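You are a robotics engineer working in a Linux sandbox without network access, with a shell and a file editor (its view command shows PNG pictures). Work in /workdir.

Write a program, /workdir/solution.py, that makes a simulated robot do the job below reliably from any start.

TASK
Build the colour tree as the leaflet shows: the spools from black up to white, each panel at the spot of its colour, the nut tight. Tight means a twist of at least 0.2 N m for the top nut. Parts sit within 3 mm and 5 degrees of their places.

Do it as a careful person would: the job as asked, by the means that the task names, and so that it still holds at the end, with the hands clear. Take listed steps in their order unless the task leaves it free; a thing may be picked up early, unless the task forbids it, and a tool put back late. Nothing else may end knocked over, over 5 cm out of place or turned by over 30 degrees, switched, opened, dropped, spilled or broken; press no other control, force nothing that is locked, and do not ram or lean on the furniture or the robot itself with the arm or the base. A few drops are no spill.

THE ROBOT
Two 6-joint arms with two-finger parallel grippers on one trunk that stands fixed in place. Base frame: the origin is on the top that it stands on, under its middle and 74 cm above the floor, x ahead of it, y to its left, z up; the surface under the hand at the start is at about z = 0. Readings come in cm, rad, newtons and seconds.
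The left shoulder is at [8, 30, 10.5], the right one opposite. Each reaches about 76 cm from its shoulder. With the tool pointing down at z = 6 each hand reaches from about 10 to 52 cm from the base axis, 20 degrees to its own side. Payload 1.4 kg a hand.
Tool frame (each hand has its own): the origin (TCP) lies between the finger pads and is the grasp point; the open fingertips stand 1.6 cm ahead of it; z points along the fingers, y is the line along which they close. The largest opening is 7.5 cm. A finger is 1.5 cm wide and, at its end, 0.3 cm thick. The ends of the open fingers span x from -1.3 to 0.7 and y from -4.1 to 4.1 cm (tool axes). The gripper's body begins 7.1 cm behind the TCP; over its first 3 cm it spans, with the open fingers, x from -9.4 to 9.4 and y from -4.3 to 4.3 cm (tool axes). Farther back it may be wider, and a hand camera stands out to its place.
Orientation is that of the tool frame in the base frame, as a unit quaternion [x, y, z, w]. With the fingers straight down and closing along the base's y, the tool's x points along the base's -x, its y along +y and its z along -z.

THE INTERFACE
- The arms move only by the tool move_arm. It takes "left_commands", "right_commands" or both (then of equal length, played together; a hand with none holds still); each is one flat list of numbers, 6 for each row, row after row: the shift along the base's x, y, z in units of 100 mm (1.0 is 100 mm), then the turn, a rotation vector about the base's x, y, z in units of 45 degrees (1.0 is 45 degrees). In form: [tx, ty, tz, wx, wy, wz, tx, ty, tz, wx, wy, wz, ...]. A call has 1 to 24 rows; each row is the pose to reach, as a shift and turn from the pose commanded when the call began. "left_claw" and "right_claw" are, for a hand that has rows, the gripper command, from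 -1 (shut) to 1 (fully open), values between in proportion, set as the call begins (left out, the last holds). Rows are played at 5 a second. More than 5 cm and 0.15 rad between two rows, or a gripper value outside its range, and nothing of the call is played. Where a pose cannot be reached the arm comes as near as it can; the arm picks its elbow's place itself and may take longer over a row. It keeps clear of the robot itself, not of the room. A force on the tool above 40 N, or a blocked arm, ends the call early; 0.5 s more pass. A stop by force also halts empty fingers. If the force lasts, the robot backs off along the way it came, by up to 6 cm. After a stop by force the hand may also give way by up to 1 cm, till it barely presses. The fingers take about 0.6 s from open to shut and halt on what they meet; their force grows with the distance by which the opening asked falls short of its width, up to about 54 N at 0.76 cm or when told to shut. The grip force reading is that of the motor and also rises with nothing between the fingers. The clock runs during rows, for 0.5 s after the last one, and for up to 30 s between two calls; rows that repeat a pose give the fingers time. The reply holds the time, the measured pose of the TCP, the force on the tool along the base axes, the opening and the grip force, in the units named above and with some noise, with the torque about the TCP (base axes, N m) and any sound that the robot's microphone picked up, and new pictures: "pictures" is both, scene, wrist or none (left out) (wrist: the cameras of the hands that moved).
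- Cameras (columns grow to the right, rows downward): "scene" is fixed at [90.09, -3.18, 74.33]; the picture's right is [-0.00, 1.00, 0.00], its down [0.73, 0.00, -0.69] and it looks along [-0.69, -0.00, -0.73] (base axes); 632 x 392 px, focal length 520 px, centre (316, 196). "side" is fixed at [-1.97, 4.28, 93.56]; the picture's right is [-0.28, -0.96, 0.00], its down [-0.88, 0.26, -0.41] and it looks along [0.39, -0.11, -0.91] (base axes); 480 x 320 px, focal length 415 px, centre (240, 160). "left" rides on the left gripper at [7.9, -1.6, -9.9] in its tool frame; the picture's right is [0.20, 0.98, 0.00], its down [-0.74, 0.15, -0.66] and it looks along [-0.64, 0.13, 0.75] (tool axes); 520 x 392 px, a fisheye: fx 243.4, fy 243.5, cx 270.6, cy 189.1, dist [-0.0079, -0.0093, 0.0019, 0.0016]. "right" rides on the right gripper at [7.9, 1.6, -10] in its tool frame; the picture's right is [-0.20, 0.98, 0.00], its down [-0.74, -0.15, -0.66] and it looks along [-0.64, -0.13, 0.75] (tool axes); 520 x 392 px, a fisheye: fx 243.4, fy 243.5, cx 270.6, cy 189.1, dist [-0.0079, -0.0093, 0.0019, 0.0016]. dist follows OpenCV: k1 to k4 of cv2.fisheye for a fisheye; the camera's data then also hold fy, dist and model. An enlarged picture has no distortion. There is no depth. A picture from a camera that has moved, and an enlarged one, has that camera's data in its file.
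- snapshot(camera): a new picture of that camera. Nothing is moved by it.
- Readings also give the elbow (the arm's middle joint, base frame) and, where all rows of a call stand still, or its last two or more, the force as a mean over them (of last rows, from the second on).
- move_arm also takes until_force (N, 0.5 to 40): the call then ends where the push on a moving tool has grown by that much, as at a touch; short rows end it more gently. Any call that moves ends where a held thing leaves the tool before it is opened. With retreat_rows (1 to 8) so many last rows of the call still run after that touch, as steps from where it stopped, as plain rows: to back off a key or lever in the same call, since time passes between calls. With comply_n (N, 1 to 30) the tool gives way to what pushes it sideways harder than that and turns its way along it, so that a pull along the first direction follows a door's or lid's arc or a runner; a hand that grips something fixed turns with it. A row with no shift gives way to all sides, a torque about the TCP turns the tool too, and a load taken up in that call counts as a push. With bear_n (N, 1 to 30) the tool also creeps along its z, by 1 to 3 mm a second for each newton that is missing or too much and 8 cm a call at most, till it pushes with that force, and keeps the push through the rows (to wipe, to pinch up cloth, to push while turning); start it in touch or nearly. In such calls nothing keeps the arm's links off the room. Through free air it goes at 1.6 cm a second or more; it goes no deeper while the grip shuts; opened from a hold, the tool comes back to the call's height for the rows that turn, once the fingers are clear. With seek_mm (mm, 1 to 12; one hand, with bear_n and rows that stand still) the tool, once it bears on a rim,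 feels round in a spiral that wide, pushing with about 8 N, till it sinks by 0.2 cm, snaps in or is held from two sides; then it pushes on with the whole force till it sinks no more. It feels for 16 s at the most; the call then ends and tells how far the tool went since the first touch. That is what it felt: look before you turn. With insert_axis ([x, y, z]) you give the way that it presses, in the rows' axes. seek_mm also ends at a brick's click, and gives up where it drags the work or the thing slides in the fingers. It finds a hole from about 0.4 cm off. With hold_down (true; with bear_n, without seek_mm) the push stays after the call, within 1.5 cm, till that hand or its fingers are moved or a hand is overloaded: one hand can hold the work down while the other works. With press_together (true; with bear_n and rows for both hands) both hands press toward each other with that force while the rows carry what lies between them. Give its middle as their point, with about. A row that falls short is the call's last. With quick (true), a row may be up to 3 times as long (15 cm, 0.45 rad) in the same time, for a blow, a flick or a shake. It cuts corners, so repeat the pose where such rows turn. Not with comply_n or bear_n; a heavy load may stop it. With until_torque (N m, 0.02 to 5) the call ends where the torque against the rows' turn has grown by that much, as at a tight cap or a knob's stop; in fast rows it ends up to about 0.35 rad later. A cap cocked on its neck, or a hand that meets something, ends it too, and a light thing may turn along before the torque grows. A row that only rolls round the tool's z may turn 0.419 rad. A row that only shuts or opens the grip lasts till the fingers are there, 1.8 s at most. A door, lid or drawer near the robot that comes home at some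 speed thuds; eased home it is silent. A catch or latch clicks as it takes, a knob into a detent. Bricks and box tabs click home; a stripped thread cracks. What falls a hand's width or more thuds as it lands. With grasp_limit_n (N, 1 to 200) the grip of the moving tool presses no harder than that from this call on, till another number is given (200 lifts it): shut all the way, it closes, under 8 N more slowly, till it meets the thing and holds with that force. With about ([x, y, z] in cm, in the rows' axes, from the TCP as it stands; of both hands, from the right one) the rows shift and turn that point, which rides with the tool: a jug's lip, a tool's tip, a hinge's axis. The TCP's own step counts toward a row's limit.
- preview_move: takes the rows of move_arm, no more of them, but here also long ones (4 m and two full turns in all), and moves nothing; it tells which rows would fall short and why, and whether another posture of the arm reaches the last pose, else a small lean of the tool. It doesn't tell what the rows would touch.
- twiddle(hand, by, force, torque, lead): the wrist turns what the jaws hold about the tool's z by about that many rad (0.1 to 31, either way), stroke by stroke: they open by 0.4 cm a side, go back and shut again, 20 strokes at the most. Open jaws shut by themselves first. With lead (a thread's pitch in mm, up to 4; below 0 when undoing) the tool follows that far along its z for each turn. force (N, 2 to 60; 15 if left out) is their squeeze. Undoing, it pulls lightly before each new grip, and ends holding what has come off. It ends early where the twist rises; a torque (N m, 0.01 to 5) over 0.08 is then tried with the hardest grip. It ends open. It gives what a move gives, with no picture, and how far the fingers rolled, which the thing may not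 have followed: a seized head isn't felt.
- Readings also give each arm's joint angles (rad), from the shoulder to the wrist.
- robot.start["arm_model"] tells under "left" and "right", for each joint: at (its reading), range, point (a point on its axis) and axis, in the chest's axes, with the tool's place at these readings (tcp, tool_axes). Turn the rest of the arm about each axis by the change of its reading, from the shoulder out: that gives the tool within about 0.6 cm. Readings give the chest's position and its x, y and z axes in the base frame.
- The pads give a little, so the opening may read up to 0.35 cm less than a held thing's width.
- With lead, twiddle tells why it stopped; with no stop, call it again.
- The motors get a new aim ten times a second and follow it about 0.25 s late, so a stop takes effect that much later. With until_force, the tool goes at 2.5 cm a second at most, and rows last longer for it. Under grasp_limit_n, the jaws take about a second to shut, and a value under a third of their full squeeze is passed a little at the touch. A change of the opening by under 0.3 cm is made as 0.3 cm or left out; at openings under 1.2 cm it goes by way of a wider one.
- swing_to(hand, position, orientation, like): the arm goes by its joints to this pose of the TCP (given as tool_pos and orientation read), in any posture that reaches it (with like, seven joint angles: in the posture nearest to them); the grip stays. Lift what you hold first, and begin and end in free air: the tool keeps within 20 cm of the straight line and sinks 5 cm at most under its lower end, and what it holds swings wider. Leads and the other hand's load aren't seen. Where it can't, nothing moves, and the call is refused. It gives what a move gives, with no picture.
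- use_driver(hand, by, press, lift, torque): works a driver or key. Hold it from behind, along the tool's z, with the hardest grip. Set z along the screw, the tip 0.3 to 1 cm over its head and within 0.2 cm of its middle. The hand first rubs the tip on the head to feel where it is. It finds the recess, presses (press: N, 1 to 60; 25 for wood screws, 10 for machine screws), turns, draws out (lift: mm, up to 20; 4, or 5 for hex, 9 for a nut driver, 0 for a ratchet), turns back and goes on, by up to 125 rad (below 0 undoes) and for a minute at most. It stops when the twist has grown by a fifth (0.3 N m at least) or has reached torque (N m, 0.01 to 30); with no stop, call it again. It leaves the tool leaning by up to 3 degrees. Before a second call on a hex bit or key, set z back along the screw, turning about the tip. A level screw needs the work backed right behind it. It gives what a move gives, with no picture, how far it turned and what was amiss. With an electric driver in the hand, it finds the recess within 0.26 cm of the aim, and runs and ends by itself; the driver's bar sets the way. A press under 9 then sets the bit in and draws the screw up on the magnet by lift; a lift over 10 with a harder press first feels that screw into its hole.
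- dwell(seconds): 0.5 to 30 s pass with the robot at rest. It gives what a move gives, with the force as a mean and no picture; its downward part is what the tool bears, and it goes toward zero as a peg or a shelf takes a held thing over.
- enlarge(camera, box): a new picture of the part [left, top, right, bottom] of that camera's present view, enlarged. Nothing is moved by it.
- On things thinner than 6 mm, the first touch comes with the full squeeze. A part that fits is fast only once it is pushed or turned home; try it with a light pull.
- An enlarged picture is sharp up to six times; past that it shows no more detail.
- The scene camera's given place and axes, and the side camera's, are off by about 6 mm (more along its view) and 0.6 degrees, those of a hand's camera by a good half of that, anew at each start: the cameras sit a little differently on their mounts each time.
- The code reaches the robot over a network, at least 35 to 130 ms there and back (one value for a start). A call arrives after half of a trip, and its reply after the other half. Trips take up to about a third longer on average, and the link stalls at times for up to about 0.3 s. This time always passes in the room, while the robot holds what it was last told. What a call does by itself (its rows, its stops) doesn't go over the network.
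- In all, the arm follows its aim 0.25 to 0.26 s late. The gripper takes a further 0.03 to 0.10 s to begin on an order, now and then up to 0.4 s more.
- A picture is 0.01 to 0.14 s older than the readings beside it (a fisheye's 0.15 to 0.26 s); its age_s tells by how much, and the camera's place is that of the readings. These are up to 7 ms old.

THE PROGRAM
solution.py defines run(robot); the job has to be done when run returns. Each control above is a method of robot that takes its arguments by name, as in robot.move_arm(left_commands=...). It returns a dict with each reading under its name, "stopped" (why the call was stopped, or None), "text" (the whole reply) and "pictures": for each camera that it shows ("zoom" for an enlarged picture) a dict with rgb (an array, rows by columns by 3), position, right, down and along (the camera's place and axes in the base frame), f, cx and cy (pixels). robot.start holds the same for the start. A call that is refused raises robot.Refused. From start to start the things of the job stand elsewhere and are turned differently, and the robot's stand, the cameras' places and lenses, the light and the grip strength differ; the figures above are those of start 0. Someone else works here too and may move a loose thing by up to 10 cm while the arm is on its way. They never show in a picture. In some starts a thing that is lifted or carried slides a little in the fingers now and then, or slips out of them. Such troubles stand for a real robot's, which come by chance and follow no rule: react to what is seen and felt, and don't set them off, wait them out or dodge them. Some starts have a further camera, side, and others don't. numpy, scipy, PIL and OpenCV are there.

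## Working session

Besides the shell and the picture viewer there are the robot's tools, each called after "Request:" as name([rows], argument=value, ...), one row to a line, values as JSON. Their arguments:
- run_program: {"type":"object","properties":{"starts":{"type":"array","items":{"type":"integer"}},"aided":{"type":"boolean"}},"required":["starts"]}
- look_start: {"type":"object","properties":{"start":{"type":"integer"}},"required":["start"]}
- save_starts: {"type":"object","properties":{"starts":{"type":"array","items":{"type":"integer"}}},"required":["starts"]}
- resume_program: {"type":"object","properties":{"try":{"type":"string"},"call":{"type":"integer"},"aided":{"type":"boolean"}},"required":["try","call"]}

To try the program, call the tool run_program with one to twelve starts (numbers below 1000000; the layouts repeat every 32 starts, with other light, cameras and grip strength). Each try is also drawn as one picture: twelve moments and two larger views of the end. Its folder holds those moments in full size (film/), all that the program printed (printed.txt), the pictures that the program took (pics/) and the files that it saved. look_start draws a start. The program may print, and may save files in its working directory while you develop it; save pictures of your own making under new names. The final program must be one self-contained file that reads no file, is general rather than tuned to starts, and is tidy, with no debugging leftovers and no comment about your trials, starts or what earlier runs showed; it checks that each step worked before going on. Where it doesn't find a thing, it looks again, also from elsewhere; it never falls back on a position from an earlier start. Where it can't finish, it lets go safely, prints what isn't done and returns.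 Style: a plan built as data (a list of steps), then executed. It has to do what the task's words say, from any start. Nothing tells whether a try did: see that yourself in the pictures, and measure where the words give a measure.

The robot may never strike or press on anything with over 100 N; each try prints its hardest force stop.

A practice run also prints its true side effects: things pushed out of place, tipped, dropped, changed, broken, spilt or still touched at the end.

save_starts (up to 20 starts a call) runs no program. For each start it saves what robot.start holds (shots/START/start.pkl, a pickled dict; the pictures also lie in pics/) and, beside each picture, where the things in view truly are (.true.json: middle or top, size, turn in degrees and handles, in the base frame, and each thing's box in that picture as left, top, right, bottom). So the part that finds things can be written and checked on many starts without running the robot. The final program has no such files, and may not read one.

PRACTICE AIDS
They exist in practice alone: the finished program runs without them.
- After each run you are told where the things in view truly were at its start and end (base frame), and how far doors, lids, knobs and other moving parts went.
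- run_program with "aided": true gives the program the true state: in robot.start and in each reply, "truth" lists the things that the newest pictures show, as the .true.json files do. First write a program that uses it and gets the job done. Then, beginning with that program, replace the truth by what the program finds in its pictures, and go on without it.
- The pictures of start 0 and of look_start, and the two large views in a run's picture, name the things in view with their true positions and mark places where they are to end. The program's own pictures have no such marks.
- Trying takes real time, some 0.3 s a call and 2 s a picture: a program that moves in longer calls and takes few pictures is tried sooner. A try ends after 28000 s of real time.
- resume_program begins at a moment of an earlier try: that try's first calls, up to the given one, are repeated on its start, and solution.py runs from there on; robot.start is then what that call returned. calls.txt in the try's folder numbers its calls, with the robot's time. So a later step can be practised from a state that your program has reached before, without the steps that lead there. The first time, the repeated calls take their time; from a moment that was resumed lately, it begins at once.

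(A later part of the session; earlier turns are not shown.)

Request:
run_program(starts=[96,98,100,102,103,104,105,108,109,111], aided=true)

```text
start 96: the program ran to its end; ended at 1705 s after 1352 calls; force stops 0; side effects: none; picture: runs/037_start96/film.png
truly, at the start (base frame, cm): colour tree foot middle [40.0, -3.3, 8.2], turned 161.0 degrees; black spool middle [8.1, -11.7, 1.2], turned -48.0 degrees; dark grey spool middle [21.2, 2.6, 1.2], turned 59.0 degrees; middle grey spool middle [30.2, -26.7, 1.2], turned -100.0 degrees; light grey spool middle [15.1, -3.5, 1.2], turned 4.0 degrees; white spool middle [16.7, 9.6, 1.2], turned -3.0 degrees; red colour panel middle [43.7, -25.5, 7.4], turned 11.0 degrees; orange colour panel middle [44.5, 19.7, 7.4], turned -33.0 degrees; yellow colour panel middle [44.9, -31.6, 7.4], turned 11.0 degrees; green colour panel middle [42.5, -19.5, 7.4], turned 11.0 degrees; blue colour panel middle [41.1, 14.5, 7.4], turned -33.0 degrees; purple colour panel middle [47.9, 25.1, 7.3], turned -33.0 degrees; top disc middle [25.2, 18.5, 0.4], turned -100.0 degrees; top nut middle [27.9, -36.2, 0.9], turned -19.0 degrees; slotted stand middle [43.3, 20.2, 1.1], turned -33.0 degrees; slotted stand middle [42.5, -26.0, 1.1], turned 11.0 degrees
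truly, at the end (base frame, cm): colour tree foot middle [40.0, -3.3, 8.2], turned 161.0 degrees; black spool middle [40.0, -3.4, 3.8], turned -176.0 degrees; dark grey spool middle [40.0, -3.3, 6.2], turned 2.0 degrees; middle grey spool middle [40.0, -3.3, 8.6], turned -25.0 degrees; light grey spool middle [40.0, -3.3, 11.0], turned -113.0 degrees; white spool middle [40.0, -3.3, 13.3], turned -58.0 degrees; red colour panel middle [34.5, -1.5, 7.8], turned 162.0 degrees; orange colour panel middle [35.6, -7.2, 7.8], turned -139.0 degrees; yellow colour panel middle [41.2, -9.1, 7.8], turned -79.0 degrees; green colour panel middle [45.6, -5.2, 7.8], turned -19.0 degrees; blue colour panel middle [44.4, 0.6, 7.8], turned 42.0 degrees; purple colour panel middle [39.1, 2.5, 7.8], turned 101.0 degrees; top disc middle [40.0, -3.3, 14.9], turned -124.0 degrees; top nut middle [40.0, -3.3, 16.2], turned 7.0 degrees; slotted stand middle [42.8, -25.9, 1.1], turned 11.0 degrees; slotted stand middle [43.5, 20.1, 1.1], turned -33.0 degrees
[1352] The colour tree is built.

start 98: the program ran to its end; ended at 1794 s after 1410 calls; force stops 0; side effects: none; picture: runs/037_start98/film.png
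truly, at the start (base frame, cm): colour tree foot middle [37.4, 19.3, 8.2], turned 78.0 degrees; black spool middle [18.8, 1.1, 1.2], turned -24.0 degrees; dark grey spool middle [16.5, 29.0, 1.2], turned 12.0 degrees; middle grey spool middle [20.2, -13.1, 1.2], turned -97.0 degrees; light grey spool middle [28.8, 5.1, 1.2], turned -96.0 degrees; white spool middle [30.9, 34.5, 1.2], turned 122.0 degrees; red colour panel middle [41.8, -5.3, 7.4], turned 0.0 degrees; orange colour panel middle [41.5, 44.3, 7.4], turned -4.0 degrees; yellow colour panel middle [41.8, -11.4, 7.4], turned 0.0 degrees; green colour panel middle [41.8, 0.9, 7.4], turned 0.0 degrees; blue colour panel middle [41.1, 38.1, 7.4], turned -4.0 degrees; purple colour panel middle [41.9, 50.5, 7.4], turned -4.0 degrees; top disc middle [12.2, 48.2, 0.4], turned -82.0 degrees; top nut middle [14.1, -6.5, 0.9], turned 57.0 degrees; slotted stand middle [40.2, 44.1, 1.1], turned -4.0 degrees; leaflet middle [59.8, 12.2, 13.3], turned -93.0 degrees
truly, at the end (base frame, cm): colour tree foot middle [37.4, 19.3, 8.2], turned 78.0 degrees; black spool middle [37.3, 19.3, 3.8], turned 67.0 degrees; dark grey spool middle [37.3, 19.3, 6.2], turned 161.0 degrees; middle grey spool middle [37.4, 19.3, 8.6], turned -17.0 degrees; light grey spool middle [37.3, 19.3, 11.0], turned -138.0 degrees; white spool middle [37.4, 19.4, 13.3], turned 67.0 degrees; red colour panel middle [38.7, 25.0, 7.8], turned 78.0 degrees; orange colour panel middle [33.1, 23.3, 7.8], turned 137.0 degrees; yellow colour panel middle [31.8, 17.6, 7.8], turned -163.0 degrees; green colour panel middle [36.1, 13.5, 7.8], turned -103.0 degrees; blue colour panel middle [41.7, 15.4, 7.8], turned -42.0 degrees; purple colour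 panel middle [43.0, 21.1, 7.8], turned 18.0 degrees; top disc middle [37.5, 19.4, 14.9], turned -125.0 degrees; top nut middle [37.4, 19.3, 16.2], turned -145.0 degrees; flat brush middle [27.2, -65.6, 17.1], turned 97.0 degrees; flat brush middle [26.2, -66.1, 16.8], turned 98.0 degrees
[1231] Trouble with "see that the orange panel still stands upright": it does not sit in its place
[1410] The colour tree is built.

start 100: the program ran to its end; ended at 1587 s after 1196 calls; force stops 0; side effects: none; picture: runs/037_start100/film.png
truly, at the start (base frame, cm): colour tree foot middle [37.7, 8.6, 8.2], turned -178.0 degrees; black spool middle [14.7, -5.1, 1.2], turned -122.0 degrees; dark grey spool middle [28.6, 24.6, 1.2], turned 165.0 degrees; middle grey spool middle [17.2, -17.8, 1.2], turned 153.0 degrees; light grey spool middle [18.3, 8.5, 1.2], turned -176.0 degrees; white spool middle [16.8, 26.5, 1.2], turned 107.0 degrees; red colour panel middle [39.1, -14.8, 7.4], turned -16.0 degrees; orange colour panel middle [43.1, 32.6, 7.4], turned -6.0 degrees; yellow colour panel middle [37.4, -20.7, 7.4], turned -16.0 degrees; green colour panel middle [40.8, -8.8, 7.4], turned -16.0 degrees; blue colour panel middle [42.5, 26.4, 7.4], turned -5.0 degrees; purple colour panel middle [43.7, 38.7, 7.4], turned -6.0 degrees; top disc middle [27.0, 33.5, 0.4], turned 82.0 degrees; top nut middle [25.2, -23.5, 0.9], turned 153.0 degrees; slotted stand middle [41.8, 32.5, 1.1], turned -5.0 degrees; slotted stand middle [37.8, -14.7, 1.1], turned -16.0 degrees
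truly, at the end (base frame, cm): colour tree foot middle [37.7, 8.6, 8.2], turned -178.0 degrees; black spool middle [37.6, 8.5, 3.8], turned -99.0 degrees; dark grey spool middle [37.6, 8.6, 6.2], turned 54.0 degrees; middle grey spool middle [37.6, 8.6, 8.6], turned -162.0 degrees; light grey spool middle [37.7, 8.5, 11.0], turned 154.0 degrees; white spool middle [37.7, 8.5, 13.3], turned 9.0 degrees; red colour panel middle [31.8, 8.6, 7.8], turned -178.0 degrees; orange colour panel middle [35.0, 3.3, 7.8], turned -118.0 degrees; yellow colour panel middle [40.8, 3.6, 7.8], turned -58.0 degrees; green colour panel middle [43.5, 8.8, 7.8], turned 2.0 degrees; blue colour panel middle [40.4, 13.8, 7.8], turned 62.0 degrees; purple colour panel middle [34.6, 13.5, 7.8], turned 122.0 degrees; top disc middle [37.7, 8.5, 14.9], turned 84.0 degrees; top nut middle [37.7, 8.6, 16.2], turned -132.0 degrees; slotted stand middle [42.2, 32.5, 1.1], turned -6.0 degrees; flat brush middle [27.2, -75.6, 17.1], turned 97.0 degrees
[1196] The colour tree is built.

start 102: the program ran to its end; ended at 1804 s after 1396 calls; force stops 0; side effects: none; picture: runs/037_start102/film.png
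truly, at the start (base frame, cm): colour tree foot middle [20.6, -5.8, 8.2], turned 175.0 degrees; black spool middle [13.9, -18.6, 1.2], turned 44.0 degrees; dark grey spool middle [45.7, -7.9, 1.2], turned -57.0 degrees; middle grey spool middle [23.5, -31.2, 1.2], turned 22.0 degrees; light grey spool middle [35.6, -16.1, 1.2], turned -100.0 degrees; white spool middle [20.9, 8.8, 1.2], turned -25.0 degrees; red colour panel middle [43.6, -36.8, 7.4], turned 0.0 degrees; orange colour panel middle [42.6, 21.4, 7.4], turned 13.0 degrees; yellow colour panel middle [43.6, -43.0, 7.4], turned 0.0 degrees; green colour panel middle [43.6, -30.3, 7.4], turned 0.0 degrees; blue colour panel middle [44.0, 15.4, 7.4], turned 13.0 degrees; purple colour panel middle [41.3, 27.5, 7.4], turned 13.0 degrees; top disc middle [5.5, 12.8, 0.4], turned 105.0 degrees; top nut middle [19.5, -49.2, 0.9], turned -46.0 degrees; slotted stand middle [42.3, -36.8, 1.1], turned 0.0 degrees; slotted stand middle [41.5, 20.9, 1.1], turned 13.0 degrees
truly, at the end (base frame, cm): colour tree foot middle [20.6, -5.8, 8.2], turned 175.0 degrees; black spool middle [20.6, -5.8, 3.8], turned 30.0 degrees; dark grey spool middle [20.6, -5.8, 6.2], turned -34.0 degrees; middle grey spool middle [20.6, -5.8, 8.6], turned 157.0 degrees; light grey spool middle [20.6, -5.8, 11.0], turned -148.0 degrees; white spool middle [20.7, -5.8, 13.3], turned -14.0 degrees; red colour panel middle [14.8, -5.2, 7.8], turned 175.0 degrees; orange colour panel middle [17.2, -10.7, 7.8], turned -125.0 degrees; yellow colour panel middle [23.0, -11.2, 7.8], turned -66.0 degrees; green colour panel middle [26.5, -6.4, 7.8], turned -6.0 degrees; blue colour panel middle [24.0, -0.9, 7.8], turned 55.0 degrees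; purple colour panel middle [18.2, -0.4, 7.8], turned 115.0 degrees; top disc middle [20.6, -5.9, 14.9], turned 90.0 degrees; top nut middle [20.6, -5.8, 16.2], turned 167.0 degrees; slotted stand middle [42.5, -36.8, 1.1], turned 0.0 degrees
[936] Trouble with "put the disc on the rod": the left arm fell short
[1027] Trouble with "put the disc on the rod": the right arm fell short
[1396] The colour tree is built.

start 103: the program ran to its end; ended at 2006 s after 1408 calls; force stops 0; side effects: none; picture: runs/037_start103/film.png
truly, at the start (base frame, cm): colour tree foot middle [39.3, 13.4, 8.2], turned 31.0 degrees; black spool middle [30.8, -12.1, 1.2], turned 24.0 degrees; dark grey spool middle [22.3, 17.3, 1.2], turned 172.0 degrees; middle grey spool middle [18.9, -18.9, 1.2], turned 107.0 degrees; light grey spool middle [21.2, -3.5, 1.2], turned -32.0 degrees; white spool middle [25.5, 38.6, 1.2], turned -114.0 degrees; red colour panel middle [45.4, -10.4, 7.4], turned 22.0 degrees; orange colour panel middle [43.5, 40.5, 7.4], turned 9.0 degrees; yellow colour panel middle [47.7, -16.1, 7.4], turned 22.0 degrees; green colour panel middle [43.0, -4.6, 7.4], turned 22.0 degrees; blue colour panel middle [44.5, 34.4, 7.4], turned 9.0 degrees; purple colour panel middle [42.5, 46.6, 7.4], turned 9.0 degrees; top disc middle [22.6, 9.4, 0.4], turned -111.0 degrees; top nut middle [34.8, -31.0, 0.9], turned 0.0 degrees; slotted stand middle [42.3, 40.1, 1.1], turned 9.0 degrees; slotted stand middle [44.3, -11.1, 1.1], turned 22.0 degrees
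truly, at the end (base frame, cm): colour tree foot middle [39.3, 13.4, 8.2], turned 31.0 degrees; black spool middle [39.3, 13.5, 3.8], turned 58.0 degrees; dark grey spool middle [39.3, 13.5, 6.2], turned -99.0 degrees; middle grey spool middle [39.3, 13.5, 8.6], turned 141.0 degrees; light grey spool middle [39.3, 13.5, 11.0], turned 51.0 degrees; white spool middle [39.3, 13.5, 13.3], turned 123.0 degrees; red colour panel middle [44.3, 16.5, 7.8], turned 31.0 degrees; orange colour panel middle [39.2, 19.3, 7.8], turned 92.0 degrees; yellow colour panel middle [34.2, 16.3, 7.8], turned 152.0 degrees; green colour panel middle [34.3, 10.4, 7.8], turned -149.0 degrees; blue colour panel middle [39.6, 7.6, 7.8], turned -89.0 degrees; purple colour panel middle [44.5, 10.6, 7.8], turned -28.0 degrees; top disc middle [39.3, 13.5, 14.9], turned -163.0 degrees; top nut middle [39.3, 13.4, 16.2], turned -167.0 degrees; slotted stand middle [42.7, 40.2, 1.1], turned 10.0 degrees; flat brush middle [27.2, -75.6, 17.1], turned 97.0 degrees
[430] Trouble with "put the orange panel in its slot": it is not where it was
[1408] The colour tree is built.

start 104: the program ran to its end; ended at 1502 s after 1089 calls; force stops 0; side effects: none; picture: runs/037_start104/film.png
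truly, at the start (base frame, cm): colour tree foot middle [36.7, -28.3, 8.2], turned -16.0 degrees; black spool middle [14.6, -37.7, 1.2], turned -70.0 degrees; dark grey spool middle [15.8, -20.6, 1.2], turned 68.0 degrees; middle grey spool middle [17.3, -48.2, 1.2], turned 26.0 degrees; light grey spool middle [25.0, -47.3, 1.2], turned -30.0 degrees; white spool middle [9.8, -16.9, 1.2], turned 2.0 degrees; red colour panel middle [41.5, -57.1, 7.4], turned 52.0 degrees; orange colour panel middle [36.9, -4.9, 7.4], turned -38.0 degrees; yellow colour panel middle [46.4, -60.9, 7.4], turned 52.0 degrees; green colour panel middle [36.7, -53.2, 7.4], turned 52.0 degrees; blue colour panel middle [33.0, -9.7, 7.4], turned -38.0 degrees; purple colour panel middle [40.7, 0.0, 7.4], turned -38.0 degrees; top disc middle [15.9, -3.2, 0.4], turned -115.0 degrees; top nut middle [17.5, -57.3, 0.9], turned -43.0 degrees; slotted stand middle [41.0, -58.2, 1.1], turned 52.0 degrees; slotted stand middle [35.7, -4.3, 1.1], turned -38.0 degrees
truly, at the end (base frame, cm): colour tree foot middle [36.7, -28.3, 8.2], turned -16.0 degrees; black spool middle [36.7, -28.3, 3.8], turned 116.0 degrees; dark grey spool middle [36.7, -28.4, 6.2], turned -44.0 degrees; middle grey spool middle [36.8, -28.3, 8.6], turned 10.0 degrees; light grey spool middle [36.7, -28.4, 11.0], turned -46.0 degrees; white spool middle [36.7, -28.3, 13.4], turned -133.0 degrees; red colour panel middle [42.3, -30.0, 7.8], turned -17.0 degrees; orange colour panel middle [41.0, -24.3, 7.8], turned 43.0 degrees; yellow colour panel middle [46.5, -60.9, 7.4], turned 52.0 degrees; green colour panel middle [36.7, -53.3, 7.4], turned 52.0 degrees; blue colour panel middle [33.1, -9.8, 7.4], turned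 -39.0 degrees; purple colour panel middle [38.4, -34.0, 7.8], turned -76.0 degrees; top disc middle [15.9, -3.2, 0.4], turned -115.0 degrees; top nut middle [17.5, -57.3, 0.9], turned -43.0 degrees; slotted stand middle [41.0, -58.2, 1.1], turned 52.0 degrees
[725] Trouble with "put the purple panel in its slot": no hand can reach it
[817] Trouble with "put the purple panel in its slot": no hand can reach it
[906] Trouble with "put the purple panel in its slot": no hand can reach it
[996] Trouble with "put the purple panel in its slot": no hand can reach it
[1088] Trouble with "put the purple panel in its slot": no hand can reach it
[1089] Not done: put the yellow panel in its slot; put the purple panel in its slot; put the blue panel in its slot; put the green panel in its slot; put the disc on the rod; screw the nut on tight; see that the red panel still stands upright; see that the orange panel still stands upright; see that the yellow panel still stands upright; see that the green panel still stands upright; see that the blue panel still stands upright; see that the purple panel still stands upright; clear the hands

start 105: the program ran to its end; ended at 1568 s after 1135 calls; force stops 0; side effects: none; picture: runs/037_start105/film.png
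truly, at the start (base frame, cm): colour tree foot middle [34.0, 6.9, 8.2], turned 87.0 degrees; black spool middle [28.4, -8.4, 1.2], turned -79.0 degrees; dark grey spool middle [14.7, 5.0, 1.2], turned -141.0 degrees; middle grey spool middle [24.0, -20.9, 1.2], turned 13.0 degrees; light grey spool middle [20.9, -2.5, 1.2], turned 144.0 degrees; white spool middle [21.0, 7.1, 1.2], turned -41.0 degrees; red colour panel middle [44.4, -16.7, 7.4], turned 28.0 degrees; orange colour panel middle [44.8, 26.8, 7.4], turned -24.0 degrees; yellow colour panel middle [47.3, -22.2, 7.4], turned 28.0 degrees; green colour panel middle [41.5, -11.2, 7.4], turned 28.0 degrees; blue colour panel middle [42.4, 21.1, 7.4], turned -24.0 degrees; purple colour panel middle [47.4, 32.6, 7.3], turned -24.0 degrees; top disc middle [38.0, 45.1, 0.4], turned 51.0 degrees; top nut middle [16.0, -22.4, 0.9], turned 123.0 degrees; slotted stand middle [43.6, 27.1, 1.1], turned -24.0 degrees; slotted stand middle [43.4, -17.5, 1.1], turned 28.0 degrees
truly, at the end (base frame, cm): colour tree foot middle [34.0, 6.9, 8.2], turned 87.0 degrees; black spool middle [34.0, 7.0, 3.8], turned -109.0 degrees; dark grey spool middle [34.0, 7.0, 6.2], turned -48.0 degrees; middle grey spool middle [34.0, 7.0, 8.6], turned 9.0 degrees; light grey spool middle [34.0, 7.0, 11.0], turned 81.0 degrees; white spool middle [34.0, 7.0, 13.3], turned -72.0 degrees; red colour panel middle [34.2, 12.8, 7.8], turned 88.0 degrees; orange colour panel middle [29.0, 10.1, 7.8], turned 148.0 degrees; yellow colour panel middle [28.8, 4.2, 7.8], turned -152.0 degrees; green colour panel middle [33.7, 1.0, 7.8], turned -93.0 degrees; blue colour panel middle [38.9, 3.8, 7.8], turned -32.0 degrees; purple colour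 panel middle [39.2, 9.6, 7.8], turned 28.0 degrees; top disc middle [33.9, 6.9, 14.9], turned -53.0 degrees; top nut middle [34.0, 6.9, 16.2], turned -127.0 degrees; slotted stand middle [43.8, 27.0, 1.1], turned -23.0 degrees
[90] Trouble with "put the black spool on the rod": it is not where it was
[1135] The colour tree is built.

start 108: the program ran to its end; ended at 2220 s after 1775 calls; force stops 0; side effects: none; picture: runs/037_start108/film.png
truly, at the start (base frame, cm): colour tree foot middle [38.7, 21.2, 8.2], turned 173.0 degrees; black spool middle [21.3, 3.1, 1.2], turned 62.0 degrees; dark grey spool middle [18.0, 32.6, 1.2], turned 160.0 degrees; middle grey spool middle [13.0, -1.8, 1.2], turned 52.0 degrees; light grey spool middle [19.7, 22.4, 1.2], turned 12.0 degrees; white spool middle [18.6, 40.7, 1.2], turned -118.0 degrees; red colour panel middle [39.4, 0.1, 7.4], turned 31.0 degrees; orange colour panel middle [38.3, 43.3, 7.4], turned 5.0 degrees; yellow colour panel middle [42.6, -5.2, 7.4], turned 31.0 degrees; green colour panel middle [36.2, 5.4, 7.4], turned 31.0 degrees; blue colour panel middle [38.8, 37.1, 7.4], turned 5.0 degrees; purple colour panel middle [37.7, 49.5, 7.4], turned 5.0 degrees; top disc middle [31.2, 62.5, 0.4], turned 71.0 degrees; top nut middle [22.0, -10.4, 0.9], turned 86.0 degrees; slotted stand middle [37.0, 43.0, 1.1], turned 5.0 degrees; leaflet middle [59.6, 15.2, 13.3], turned -91.0 degrees
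truly, at the end (base frame, cm): colour tree foot middle [38.7, 21.2, 8.2], turned 173.0 degrees; black spool middle [38.6, 21.2, 3.8], turned 141.0 degrees; dark grey spool middle [38.6, 21.2, 6.2], turned -63.0 degrees; middle grey spool middle [38.6, 21.2, 8.6], turned 138.0 degrees; light grey spool middle [38.6, 21.2, 11.0], turned 102.0 degrees; white spool middle [38.6, 21.2, 13.3], turned 104.0 degrees; red colour panel middle [32.8, 21.9, 7.8], turned 174.0 degrees; orange colour panel middle [35.2, 16.5, 7.8], turned -127.0 degrees; yellow colour panel middle [41.0, 15.8, 7.8], turned -67.0 degrees; green colour panel middle [44.5, 20.5, 7.8], turned -7.0 degrees; blue colour panel middle [42.2, 25.9, 7.8], turned 53.0 degrees; purple colour panel middle [36.5, 26.7, 7.8], turned 113.0 degrees; top disc middle [38.7, 21.2, 14.9], turned 67.0 degrees; top nut middle [38.7, 21.2, 16.2], turned -145.0 degrees; flat brush middle [27.2, -65.6, 17.1], turned 97.0 degrees; flat brush middle [26.2, -66.1, 16.8], turned 98.0 degrees
[1123] Trouble with "put the green panel in its slot": the left arm cannot reach
[1209] Trouble with "put the green panel in its slot": the left arm cannot reach
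[1775] The colour tree is built.

start 109: the program ran to its end; ended at 1493 s after 1116 calls; force stops 0; side effects: none; picture: runs/037_start109/film.png
truly, at the start (base frame, cm): colour tree foot middle [41.4, 23.7, 8.2], turned 88.0 degrees; black spool middle [22.1, 2.8, 1.2], turned 8.0 degrees; dark grey spool middle [28.3, 49.4, 1.2], turned 167.0 degrees; middle grey spool middle [20.2, -3.7, 1.2], turned -85.0 degrees; light grey spool middle [37.6, 11.8, 1.2], turned 105.0 degrees; white spool middle [31.6, 39.7, 1.2], turned -93.0 degrees; red colour panel middle [43.0, -4.7, 7.4], turned 24.0 degrees; orange colour panel middle [43.4, 46.9, 7.4], turned -14.0 degrees; yellow colour panel middle [45.5, -10.3, 7.4], turned 24.0 degrees; green colour panel middle [40.4, 1.0, 7.4], turned 24.0 degrees; blue colour panel middle [41.9, 40.9, 7.4], turned -14.0 degrees; purple colour panel middle [45.0, 52.9, 7.4], turned -14.0 degrees; top disc middle [10.8, 49.9, 0.4], turned 155.0 degrees; top nut middle [13.7, -8.8, 0.9], turned 66.0 degrees; slotted stand middle [41.9, -5.4, 1.1], turned 24.0 degrees; slotted stand middle [42.2, 47.0, 1.1], turned -14.0 degrees
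truly, at the end (base frame, cm): colour tree foot middle [41.4, 23.7, 8.2], turned 88.0 degrees; black spool middle [41.4, 23.8, 3.8], turned 93.0 degrees; dark grey spool middle [41.4, 23.8, 6.2], turned 149.0 degrees; middle grey spool middle [41.4, 23.7, 8.6], turned 16.0 degrees; light grey spool middle [41.4, 23.8, 11.0], turned 36.0 degrees; white spool middle [41.4, 23.8, 13.3], turned -113.0 degrees; red colour panel middle [41.7, 29.6, 7.8], turned 88.0 degrees; orange colour panel middle [36.4, 26.8, 7.8], turned 148.0 degrees; yellow colour panel middle [36.2, 20.9, 7.8], turned -152.0 degrees; green colour panel middle [41.2, 17.8, 7.8], turned -92.0 degrees; blue colour panel middle [46.4, 20.6, 7.8], turned -32.0 degrees; purple colour panel middle [46.6, 26.4, 7.8], turned 28.0 degrees; top disc middle [41.4, 23.8, 14.9], turned 41.0 degrees; top nut middle [41.4, 23.7, 16.2], turned -134.0 degrees; flat brush middle [27.2, -65.6, 17.1], turned 97.0 degrees; flat brush middle [26.2, -66.1, 16.8], turned 98.0 degrees
[1116] The colour tree is built.

start 111: the program ran to its end; ended at 1433 s after 1021 calls; force stops 0; side effects: none; picture: runs/037_start111/film.png
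truly, at the start (base frame, cm): colour tree foot middle [33.4, 24.3, 8.2], turned 84.0 degrees; black spool middle [27.6, 0.0, 1.2], turned 36.0 degrees; dark grey spool middle [16.6, 23.5, 1.2], turned -143.0 degrees; middle grey spool middle [10.6, 1.9, 1.2], turned -90.0 degrees; light grey spool middle [23.6, 8.2, 1.2], turned -86.0 degrees; white spool middle [18.6, 40.2, 1.2], turned -58.0 degrees; red colour panel middle [43.5, 3.7, 7.4], turned 12.0 degrees; orange colour panel middle [35.8, 44.8, 7.4], turned -26.0 degrees; yellow colour panel middle [44.8, -2.3, 7.4], turned 12.0 degrees; green colour panel middle [42.2, 9.8, 7.4], turned 12.0 degrees; blue colour panel middle [33.1, 39.2, 7.4], turned -26.0 degrees; purple colour panel middle [38.5, 50.4, 7.4], turned -26.0 degrees; top disc middle [13.3, 51.1, 0.4], turned -176.0 degrees; top nut middle [23.8, -17.5, 0.9], turned 15.0 degrees; slotted stand middle [34.6, 45.2, 1.1], turned -26.0 degrees; paint pot middle [68.0, -28.0, 5.0], turned -108.0 degrees
truly, at the end (base frame, cm): colour tree foot middle [33.4, 24.3, 8.2], turned 84.0 degrees; black spool middle [33.4, 24.2, 3.8], turned 21.0 degrees; dark grey spool middle [33.4, 24.3, 6.2], turned 180.0 degrees; middle grey spool middle [33.3, 24.2, 8.6], turned -11.0 degrees; light grey spool middle [33.3, 24.2, 11.0], turned -90.0 degrees; white spool middle [33.4, 24.3, 13.4], turned 180.0 degrees; red colour panel middle [34.3, 30.0, 7.8], turned 84.0 degrees; orange colour panel middle [28.7, 27.8, 7.8], turned 144.0 degrees; yellow colour panel middle [28.0, 21.9, 7.8], turned -157.0 degrees; green colour panel middle [42.2, 9.8, 7.4], turned 12.0 degrees; blue colour panel middle [33.1, 39.3, 7.4], turned -26.0 degrees; purple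 colour panel middle [38.5, 50.4, 7.4], turned -26.0 degrees; top disc middle [13.3, 51.1, 0.4], turned -176.0 degrees; top nut middle [23.8, -17.5, 0.9], turned 15.0 degrees; flat brush middle [27.2, -65.6, 17.1], turned 97.0 degrees; flat brush middle [26.2, -66.1, 16.8], turned 98.0 degrees
[219] Trouble with "put the light grey spool on the rod": it is not where it was
[665] Trouble with "put the red panel in its slot": no hand can reach it
[753] Trouble with "put the red panel in its slot": no hand can reach it
[840] Trouble with "put the red panel in its slot": no hand can reach it
[930] Trouble with "put the red panel in its slot": no hand can reach it
[1020] Trouble with "put the red panel in its slot": no hand can reach it
[1021] Not done: put the red panel in its slot; put the purple panel in its slot; put the blue panel in its slot; put the green panel in its slot; put the disc on the rod; screw the nut on tight; see that the red panel still stands upright; see that the orange panel still stands upright; see that the yellow panel still stands upright; see that the green panel still stands upright; see that the blue panel still stands upright; see that the purple panel still stands upright; clear the hands
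```

```bash
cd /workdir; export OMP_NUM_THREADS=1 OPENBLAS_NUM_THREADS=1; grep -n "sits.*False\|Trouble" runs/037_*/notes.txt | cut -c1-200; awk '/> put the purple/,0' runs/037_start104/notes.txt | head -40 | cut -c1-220
```

```text
runs/037_start102/notes.txt:74:[501]  sits orange False 0.62/115 0.81/601 0.77/471 0.78/190 0.29/96 0.81/196 0.40/100 0.73/471 [-0.03 -0.01  0.07] [ 2.1  0.3 -0.9]
runs/037_start102/notes.txt:90:[596]  sits red False 0.73/663 0.61/877 0.63/614 0.68/459 0.54/261 0.49/80 [ 0.   -0.01  0.02] [-1.8 -0.2  0.7]
runs/037_start102/notes.txt:93:[619]  sits red False 0.67/1129 0.62/338 [-0.02 -0.    0.03] [-2.3  0.   0.4]
runs/037_start102/notes.txt:153:[936] Trouble with "put the disc on the rod": the left arm fell short
runs/037_start102/notes.txt:157:[1027] Trouble with "put the disc on the rod": the right arm fell short
runs/037_start103/notes.txt:74:[430] Trouble with "put the orange panel in its slot": it is not where it was
runs/037_start103/notes.txt:143:[888]  sits blue False 0.45/494 0.70/832 0.74/603 0.65/294 0.80/264 0.51/249 [-0.02 -0.05  0.05] [-3.1 -0.1 -0. ]
runs/037_start103/notes.txt:147:[922]  sits blue False 0.65/833 0.59/950 0.75/508 0.69/444 0.82/208 0.94/120 [0.01 0.01 0.02] [-2.7 -0.  -0.2]
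runs/037_start103/notes.txt:196:[1312]  sits blue False 0.62/962 0.64/710 0.71/1055 0.81/414 0.80/294 0.77/150 [ 0.04 -0.01  0.06] [-1.9  0.1  0.1]
runs/037_start103/notes.txt:200:[1341]  sits blue False 0.64/1017 0.62/916 0.67/959 0.79/256 0.71/240 0.79/174 [-0.01 -0.04  0.05] [-3.1  0.1  0.2]
runs/037_start103/notes.txt:204:[1372]  sits blue False 0.64/1040 0.62/916 0.68/957 0.78/250 0.75/255 0.79/174 [-0.01 -0.04  0.05] [-3.1  0.1  0.3]
runs/037_start104/notes.txt:118:[725]  sits purple False 0.74/663 0.67/556 0.73/360 0.44/240 [0.03 0.04 0.02] [-2.1 -0.4 -0.5]
runs/037_start104/notes.txt:119:[725] Trouble with "put the purple panel in its slot": no hand can reach it
runs/037_start104/notes.txt:122:[817]  sits purple False 0.72/874 0.76/841 0.79/858 0.57/372 0.77/120 0.46/128 [0.   0.04 0.04] [-2.  -0.5 -0.5]
runs/037_start104/notes.txt:123:[817] Trouble with "put the purple panel in its slot": no hand can reach it
runs/037_start104/notes.txt:126:[906]  sits purple False 0.61/752 0.76/839 0.80/858 0.58/441 0.75/122 0.46/126 [-0.03  0.01  0.05] [-2.2 -0.4 -0.1]
runs/037_start104/notes.txt:127:[906] Trouble with "put the purple panel in its slot": no hand can reach it
runs/037_start104/notes.txt:130:[996]  sits purple False 0.67/861 0.76/841 0.79/858 0.59/438 0.70/130 0.46/128 [-0.02  0.03  0.03] [-2.  -0.4 -0.4]
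runs/037_start104/notes.txt:131:[996] Trouble with "put the purple panel in its slot": no hand can reach it
runs/037_start104/notes.txt:134:[1088]  sits purple False 0.71/653 0.76/839 0.80/858 0.59/432 0.74/122 0.47/126 [-0.02  0.    0.05] [-2.2 -0.3 -0.1]
runs/037_start104/notes.txt:135:[1088] Trouble with "put the purple panel in its slot": no hand can reach it
runs/037_start105/notes.txt:6:[90] Trouble with "put the black spool on the rod": it is not where it was
runs/037_start108/notes.txt:79:[547]  sits yellow False 0.78/523 0.80/450 [-0.04  0.01  0.07] [-2.4  0.4  1.1]
runs/037_start108/notes.txt:163:[1089]  sits blue False 0.66/1018 0.64/841 0.80/453 0.57/162 [-0.03 -0.04  0.02] [ 2.6 -0.1  0.1]
runs/037_start108/notes.txt:169:[1123] Trouble with "put the green panel in its slot": the left arm cannot reach
runs/037_start108/notes.txt:173:[1209] Trouble with "put the green panel in its slot": the left arm cannot reach
runs/037_start108/notes.txt:198:[1412]  sits green False 0.69/699 0.72/1312 0.77/399 0.38/159 0.77/80 0.61/162 0.80/78 0.75/402 [ 0.   -0.01  0.03] [-3.  -0.2 -0.3]
runs/037_start108/notes.txt:201:[1439]  sits green False 0.63/1201 0.64/970 0.76/465 0.75/188 [-0.03  0.04  0.02] [ 2.7 -0.2  0.2]
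runs/037_start109/notes.txt:100:[596]  sits red False 0.57/618 0.71/1157 0.67/632 0.44/260 0.70/135 0.71/136 [ 0.    0.05 -0.03] [ 3.1 -0.1 -0. ]
runs/037_start111/notes.txt:27:[219] Trouble with "put the light grey spool on the rod": it is not where it was
runs/037_start111/notes.txt:83:[585]  sits orange False 0.67/1006 0.82/457 0.74/465 0.65/366 [-0.02  0.04  0.  ] [ 2.9  0.1 -0.2]
runs/037_start111/notes.txt:98:[665]  sits red False 0.57/757 0.69/1013 0.77/372 0.47/255 [0.01 0.04 0.06] [ 2.9 -0.4 -0.4]
runs/037_start111/notes.txt:99:[665] Trouble with "put the red panel in its slot": no hand can reach it
runs/037_start111/notes.txt:102:[753]  sits red False 0.67/1051 0.71/849 0.79/429 0.77/220 [-0.05  0.    0.04] [ 2.2 -0.  -0.3]
runs/037_start111/notes.txt:103:[753] Trouble with "put the red panel in its slot": no hand can reach it
runs/037_start111/notes.txt:106:[840]  sits red False 0.70/1044 0.71/833 0.75/462 0.77/220 [-0.06  0.01  0.06] [ 2.3  0.  -0.3]
runs/037_start111/notes.txt:107:[840] Trouble with "put the red panel in its slot": no hand can reach it
runs/037_start111/notes.txt:110:[930]  sits red False 0.72/976 0.72/847 0.77/381 0.78/220 [-0.05  0.02  0.06] [ 2.4 -0.  -0.2]
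runs/037_start111/notes.txt:111:[930] Trouble with "put the red panel in its slot": no hand can reach it
runs/037_start111/notes.txt:114:[1020]  sits red False 0.70/1049 0.72/847 0.76/462 0.77/220 [-0.05  0.02  0.04] [ 2.4  0.  -0.4]
runs/037_start111/notes.txt:115:[1020] Trouble with "put the red panel in its slot": no hand can reach it
runs/037_start96/notes.txt:78:[516]  sits orange False 0.73/578 0.68/916 0.74/630 0.77/752 0.76/453 0.83/282 0.76/200 0.88/128 [-0.03 -0.04  0.02] [-3.2 -0.1  0.2]
runs/037_start96/notes.txt:182:[1210]  sits orange False 0.66/1020 0.68/677 0.76/453 0.65/116 [-0.03  0.03  0.08] [ 2.1 -0.1  0.6]
runs/037_start96/notes.txt:194:[1263]  sits purple False 0.73/1193 0.67/826 0.75/1022 0.69/326 0.81/186 0.70/168 [-0.03 -0.    0.06] [ 2.  -0.1  0.3]
runs/037_start96/notes.txt:198:[1291]  sits purple False 0.60/1097 0.66/774 0.75/1024 0.62/429 0.83/180 0.69/168 [-0.03  0.03  0.04] [ 3.  -0.1  0.1]
runs/037_start96/notes.txt:202:[1320]  sits purple False 0.66/1003 0.68/913 0.76/1024 0.64/402 0.81/180 0.72/168 [-0.03  0.02  0.03] [ 3.  -0.1  0.1]
runs/037_start98/notes.txt:80:[515]  sits orange False 0.79/254 0.33/158 0.75/465 0.66/276 0.35/158 0.76/465 0.67/273 0.78/256 [-0.01  0.03  0.01] [ 2.8  0.2 -0.3]
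runs/037_start98/notes.txt:107:[649]  sits red False 0.65/630 0.77/1140 0.69/550 0.80/878 0.76/339 0.51/258 0.81/116 0.63/48 [ 0.03  0.1  -0.01] [ 3.3 -0.3 -0.4]
runs/037_start98/notes.txt:162:[1129]  sits orange False 0.79/232 0.37/166 0.78/238 0.36/166 0.72/333 0.37/166 0.71/333 0.79/232 [-0.04  0.02  0.04] [ 2.6  0.  -0. ]
runs/037_start98/notes.txt:166:[1156]  sits orange False 0.43/1215 0.58/911 0.75/1068 0.51/302 0.78/238 0.45/100 [-0.04  0.04 -0.02] [ 3.   0.2 -0.2]
runs/037_start98/notes.txt:170:[1185]  sits orange False 0.57/1238 0.57/913 0.75/1066 0.73/294 0.79/238 0.45/106 [-0.04  0.05  0.07] [ 3.  -0.  -0.2]
runs/037_start98/notes.txt:174:[1212]  sits orange False 0.55/1235 0.58/911 0.75/1066 0.68/297 0.79/238 0.45/100 [-0.04  0.05  0.07] [ 3.  -0.1 -0.3]
runs/037_start98/notes.txt:178:[1231] Trouble with "see that the orange panel still stands upright": it does not sit in its place
runs/037_start98/notes.txt:181:[1323]  sits orange False 0.60/1070 0.61/943 0.76/1060 0.75/462 0.77/228 0.42/166 [-0.04  0.07  0.04] [3.5 0.1 0.4]
runs/037_start98/notes.txt:185:[1352]  sits orange False 0.56/1211 0.58/909 0.75/1066 0.76/301 0.78/238 0.42/94 [-0.04  0.06  0.06] [ 3.  -0.2 -0.2]
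[577] > put the purple panel in its slot
[584]  look l 0.83/284 [ 0.5 -0.3 -0.1] err[ 0.15 -0.19 -0.09] tilt 1.4/2 yaw -0.6
[587]  loc l 0.75/188 [ 0.  -0.2 -0.1] err[ 0.22 -0.3  -0.23] tilt 1.9/2 yaw -0.5
[594]  empty True  cant 0.1
[596]  loc l 0.84/191 [-0.1  0.   0.1] err[ 0.07 -0.2  -0.02] tilt 1.3/1 yaw -0.2
[599]  look ss 0.65/134 0.70/76 [-0.1  0.1 -0. ] err[-0.14 -0.17 -0.01] tilt 53.8/54 yaw -0.5
[601]  loc l 0.58/196 [-0.   0.1  0. ] err[-0.14 -0.2  -0.01] tilt 54.4/54 yaw -0.2
[605]  look ss 0.63/134 0.70/74 [-0.   0.  -0.1] err[-0.15 -0.15 -0.04] tilt 53.9/54 yaw -0.5
[607]  loc r 0.63/176 [-0.  0. -0.] err[-0.17 -0.13 -0.05] tilt 54.3/54 yaw -0.4
[616]  look ss 0.56/125 0.71/115 [-0.  -0.1 -0.2] err[-0.04 -0.18 -0.11] tilt 53.7/54 yaw 0.2
[618]  loc r 0.48/108 [ 0.1 -0.1 -0.1] err[ 0.07 -0.27 -0.03] tilt 54.1/54 yaw 0.1
[622]  look ss 0.52/126 0.74/57 [0.1 0.1 0. ] err[ 0.01 -0.2  -0.17] tilt 130.6/131 yaw 0.6
[624] locate failed purple 0.37/102
[628]  look ss 0.53/126 0.76/57 [0.1 0.1 0. ] err[ 0.01 -0.19 -0.11] tilt 130.6/131 yaw 0.6
[630]  loc l 0.56/196 [ 0.1 -0.  -0.1] err[-0.03 -0.26 -0.21] tilt 130.8/131 yaw 0.6
[638]  look ss 0.59/151 [0.  0.  0.1] err[-0.03 -0.23 -0.04] tilt 131.0/131 yaw 0.3
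[640] locate failed purple 0.40/194
[644]  look ss 0.69/150 0.49/148 [-0.1 -0.   0.1] err[-0.05 -0.26 -0.05] tilt 73.4/73 yaw 0.2
[646]  loc l 0.53/188 [ 0.  -0.1  0. ] err[ 0.01 -0.5  -0.13] tilt 73.2/73 yaw 0.1
[650]  look ss 0.70/150 0.48/148 [-0.1  0.1  0.1] err[-0.08 -0.25 -0.03] tilt 73.5/73 yaw 0.4
[652]  loc r 0.60/228 [0.  0.2 0.1] err[ 0.02 -0.19 -0.05] tilt 73.3/73 yaw 0.0
[662]  look ss 0.76/142 0.56/136 [-0.1  0.   0.1] err[-0.06 -0.27 -0.05] tilt 73.9/74 yaw 0.4
[664]  loc r 0.72/212 [-0.   0.   0.2] err[ 0.01 -0.23 -0.03] tilt 73.8/74 yaw 0.4
[676]   w 0.60/168 2 [ 1.68 -0.02  3.03] [ 0.5 -0.8 -0.4] Fz -1
[689]   w 0.47/21 2 [0.06 0.1  1.79] [-0.1 -0.3 -0.4] Fz 2
[699]   w 0.43/21 2 [0.05 0.08 1.81] [-0.1 -0.3 -0.5] Fz 0
[701]   tap lag 0.56 Fz 15 [ 0.01 -0.06 -0.09]
[712]   w 0.47/27 2 [-0.05  0.07  1.94] [-0.  -0.3 -0.4] Fz 1
[714]   tap lag 0.03 Fz 1 [ 0.11  0.13 -0.57]
[725]  sits purple False 0.74/663 0.67/556 0.73/360 0.44/240 [0.03 0.04 0.02] [-2.1 -0.4 -0.5]
[725] Trouble with "put the purple panel in its slot": no hand can reach it
[725] regain
[809] survey foot [-0.  -0.3] -0.4 yel 0.2/-0 gre 0.1/-0 blu 0.1/0 pur 0.4/-0 dis 0.2 nut 0.5 base [[-1.1, -0.0], [-1.1, -0.3]] t 1051
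[817]  sits purple False 0.72/874 0.76/841 0.79/858 0.57/372 0.77/120 0.46/128 [0.   0.04 0.04] [-2.  -0.5 -0.5]
[817] Trouble with "put the purple panel in its slot": no hand can reach it
[817] regain
[898] survey foot [-0.  -0.3] -0.4 yel 0.2/-0 gre 0.2/-0 blu 0.1/0 pur 0.4/-1 dis 0.2 nut 0.7 base [[-1.1, -0.1], [-1.2, -0.3]] t 1187
[906]  sits purple False 0.61/752 0.76/839 0.80/858 0.58/441 0.75/122 0.46/126 [-0.03  0.01  0.05] [-2.2 -0.4 -0.1]
[906] Trouble with "put the purple panel in its slot": no hand can reach it
[906] regain
```

```bash
cd /workdir && awk '/> put the yellow/,0' runs/037_start111/notes.txt | head -90 | cut -c1-200
```

```text
[384] > put the yellow panel in its slot
[389]  look l 0.78/296 [-0.2 -0.1 -0. ] err[-0.1  -0.13 -0.07] tilt 2.3/2 yaw 0.5
[393]  look ss 0.88/127 0.76/94 [ 0.1  0.  -0.1] err[ 0.07 -0.11 -0.15] tilt 2.0/2 yaw 0.5
[395]  loc l 0.80/176 [ 0.1  0.2 -0. ] err[ 0.01  0.03 -0.11] tilt 2.0/2 yaw 0.3
[400]  empty True 0.98/22 cant -0.0
[401]  look ss 0.89/137 [ 0. -0.  0.] err[-0.06  0.03  0.15] tilt 0.4/0 yaw 0.9
[403]  loc l 0.82/104 [0.  0.1 0. ] err[-0.05  0.08  0.15] tilt 0.2/0 yaw 0.5
[407]  look ss 0.74/116 0.49/58 [ 0.   0.1 -0.1] err[-0.04  0.   -0.05] tilt 15.1/15 yaw 0.5
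[409]  loc l 0.73/104 [-0. -0. -0.] err[-0.01 -0.05  0.04] tilt 15.1/15 yaw 0.4
[412]  look ss 0.50/58 [ 0.  0. -0.] err[-0.02 -0.08  0.07] tilt 14.8/15 yaw 0.5
[414]  loc r 0.72/194 [0.  0.2 0.1] err[-0.    0.06  0.18] tilt 15.0/15 yaw 0.7
[423]  look ss 0.54/71 [-0.  -0.1 -0. ] err[-0.07  0.01  0.19] tilt 15.0/15 yaw -0.6
[425]  loc r 0.77/170 [ 0. -0.  0.] err[-0.03  0.05  0.21] tilt 15.0/15 yaw -0.1
[441]   w 0.69/460 4 [ 1.9  -0.02  2.86] [ 0.6 -0.7  0.8] Fz 0
[459]   w 0.71/81 4 [ 0.08 -0.12  1.78] [ 0.4 -0.2 -0.3] Fz 0
[464]   tap lag 0.0 Fz 1 [-0.09  0.05 -0.33]
[479]  sits yellow True 0.84/376 0.81/696 0.84/555 0.87/504 0.77/438 0.78/300 0.80/282 0.74/192 [-0.06  0.02 -0.  ] [ 0.1  0.1 -0.9]
[479] > put the orange panel in its slot
[486]  look l 0.87/298 [-0.  -0.2  0. ] err[-0.02 -0.14 -0.01] tilt 1.5/2 yaw 0.1
[490]  look ss 0.86/105 0.77/92 [-0.1  0.2  0.1] err[-0.11  0.06  0.04] tilt 1.5/2 yaw 0.3
[492]  loc l 0.49/208 [-0.2  0.   0. ] err[-0.16 -0.05 -0.  ] tilt 2.0/2 yaw 0.3
[496]  empty True  cant -0.1
[498]  look ss 0.89/115 0.82/84 [0.1 0.1 0. ] err[-0.14  0.06  0.13] tilt 0.1/0 yaw 0.3
[500]  loc l 0.68/86 [0.1 0.  0.1] err[-0.12  0.    0.15] tilt 0.3/0 yaw 0.1
[504]  look ss 0.57/123 0.78/83 [ 0.2 -0.1 -0.3] err[ 0.11 -0.09 -0.21] tilt 114.1/115 yaw 2.1
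[506]  loc l 0.66/92 [ 0.  -0.1 -0.2] err[-0.05 -0.17 -0.12] tilt 114.4/115 yaw 1.7
[510]  look ss 0.56/124 0.74/83 [ 0.2  0.  -0.2] err[ 0.09 -0.05 -0.18] tilt 113.5/115 yaw 2.9
[512]  loc r 0.72/220 [ 0.1 -0.2 -0.1] err[-0.05 -0.23 -0.13] tilt 113.6/115 yaw 2.9
[522]  look ss 0.88/91 0.58/58 [0.  0.3 0.2] err[ 0.04 -0.05 -0.16] tilt 114.8/115 yaw 1.2
[524]  loc r 0.81/188 [-0.1  0.4  0.3] err[-0.07 -0.04 -0.1 ] tilt 115.0/115 yaw 1.0
[527]  look ss 0.57/142 0.71/142 [ 0.1  0.2 -0. ] err[ 0.08 -0.07 -0.21] tilt 112.0/112 yaw 0.9
[529]  loc r 0.67/183 [0.2 0.1 0.1] err[ 0.16 -0.18 -0.08] tilt 112.1/112 yaw 0.7
[534]  look ss 0.58/141 0.72/142 [-0.1  0.1 -0.1] err[ 0.07 -0.1  -0.2 ] tilt 111.9/112 yaw 0.8
[536]  loc l 0.51/224 [-0.3 -0.  -0. ] err[-0.14 -0.22 -0.14] tilt 112.1/112 yaw 0.5
[544]  look ss 0.59/141 0.81/139 [0.2 0.1 0. ] err[-0.02 -0.02 -0.13] tilt 112.3/112 yaw 0.6
[546]  loc l 0.54/178 [0.2 0.1 0. ] err[-0.06 -0.03 -0.14] tilt 112.4/112 yaw 0.5
[559]   w 0.65/315 2 [ 1.63 -0.26  2.92] [-1.1  0.   0.5] Fz 0
[570]   w 0.61/337 2 [-0.04  0.02  1.92] [ 0.  -0.3 -0.3] Fz 2
[573]   tap lag 0.06 Fz 0 [ 0.03  0.02 -0.65]
[585]  sits orange False 0.67/1006 0.82/457 0.74/465 0.65/366 [-0.02  0.04  0.  ] [ 2.9  0.1 -0.2]
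[592]  look l 0.83/318 [0.2 0.2 0. ] err[0.09 0.13 0.15] tilt 2.6/3 yaw -2.0
[594]  look ss 0.75/113 [-0.2 -0.1 -0. ] err[-0.09 -0.02  0.1 ] tilt 2.8/3 yaw -0.9
[596]  loc l 0.67/232 [-0.1 -0.3 -0.1] err[-0.03 -0.14  0.03] tilt 3.2/3 yaw -0.3
[610]  sits orange True 0.65/989 0.80/733 0.58/360 0.80/224 [ 0. -0.  0.] [ 1.3 -0.  -0.1]
[610] > put the red panel in its slot
[616]  look l 0.88/302 [-0.2  0.3 -0. ] err[ 0.06  0.19 -0.12] tilt 1.4/2 yaw -0.1
[619]  look ss 0.90/117 0.83/83 [-0.  -0.3  0.1] err[ 0.05 -0.06 -0.08] tilt 1.9/2 yaw 0.4
[621]  loc l 0.73/228 [-0.  -0.3  0. ] err[ 0.03  0.01 -0.09] tilt 1.8/2 yaw 0.4
[626]  empty True 0.94/16 cant -0.3
[627]  look ss 0.91/91 [ 0.1  0.1 -0.1] err[ 0.06 -0.02 -0.09] tilt 0.6/0 yaw 0.2
[629]  loc l 0.86/198 [-0.  0. -0.] err[-0.07 -0.03 -0.02] tilt 0.6/0 yaw -0.0
[641]   w 0.66/635 2 [ 1.31 -0.11  3.  ] [-0.1  0.4 -0.4] Fz 0
[652]   w 0.00/0 2 [-0.    0.13  1.88] [ 0.4  0.2 -0.5] Fz 0
[654]   tap lag -0.01 Fz 0 [ 0.19  0.1  -0.74]
[665]  sits red False 0.57/757 0.69/1013 0.77/372 0.47/255 [0.01 0.04 0.06] [ 2.9 -0.4 -0.4]
[665] Trouble with "put the red panel in its slot": no hand can reach it
[665] regain
[747] survey foot [-0.1 -0.1] 0.0 red 0.3/0 gre 0.2/1 blu 0.1/0 pur 0.1/0 dis 0.1 nut 0.3 base [[-0.2, 0.2], [-0.5, -0.2]] t 980
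[753]  sits red False 0.67/1051 0.71/849 0.79/429 0.77/220 [-0.05  0.    0.04] [ 2.2 -0.  -0.3]
[753] Trouble with "put the red panel in its slot": no hand can reach it
[753] regain
[834] survey foot [-0.1 -0.1] 0.0 red 0.4/0 gre 0.3/1 blu 0.0/0 pur 0.2/-0 dis 0.1 nut 0.3 base [[-0.2, 0.1], [-0.5, -0.2]] t 1112
[840]  sits red False 0.70/1044 0.71/833 0.75/462 0.77/220 [-0.06  0.01  0.06] [ 2.3  0.  -0.3]
[840] Trouble with "put the red panel in its slot": no hand can reach it
[840] regain
[924] survey foot [-0.1 -0.1] 0.0 red 0.4/0 gre 0.3/1 blu 0.3/0 pur 0.2/0 dis 0.2 nut 0.3 base [[-0.2, 0.2], [-0.5, -0.2]] t 1251
[930]  sits red False 0.72/976 0.72/847 0.77/381 0.78/220 [-0.05  0.02  0.06] [ 2.4 -0.  -0.2]
[930] Trouble with "put the red panel in its slot": no hand can reach it
[930] regain
[1014] survey foot [-0.1 -0.1] 0.0 red 0.4/0 gre 0.3/0 blu 0.1/0 pur 0.2/-0 dis 0.1 nut 0.2 base [[-0.2, 0.1], [-0.6, -0.1]] t 1395
[1020]  sits red False 0.70/1049 0.72/847 0.76/462 0.77/220 [-0.05  0.02  0.04] [ 2.4  0.  -0.4]
[1020] Trouble with "put the red panel in its slot": no hand can reach it
[1021] Not done: put the red panel in its slot; put the purple panel in its slot; put the blue panel in its slot; put the green panel in its slot; put the disc on the rod; screw the nut on tight; see 
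[1021] cpu 341
```

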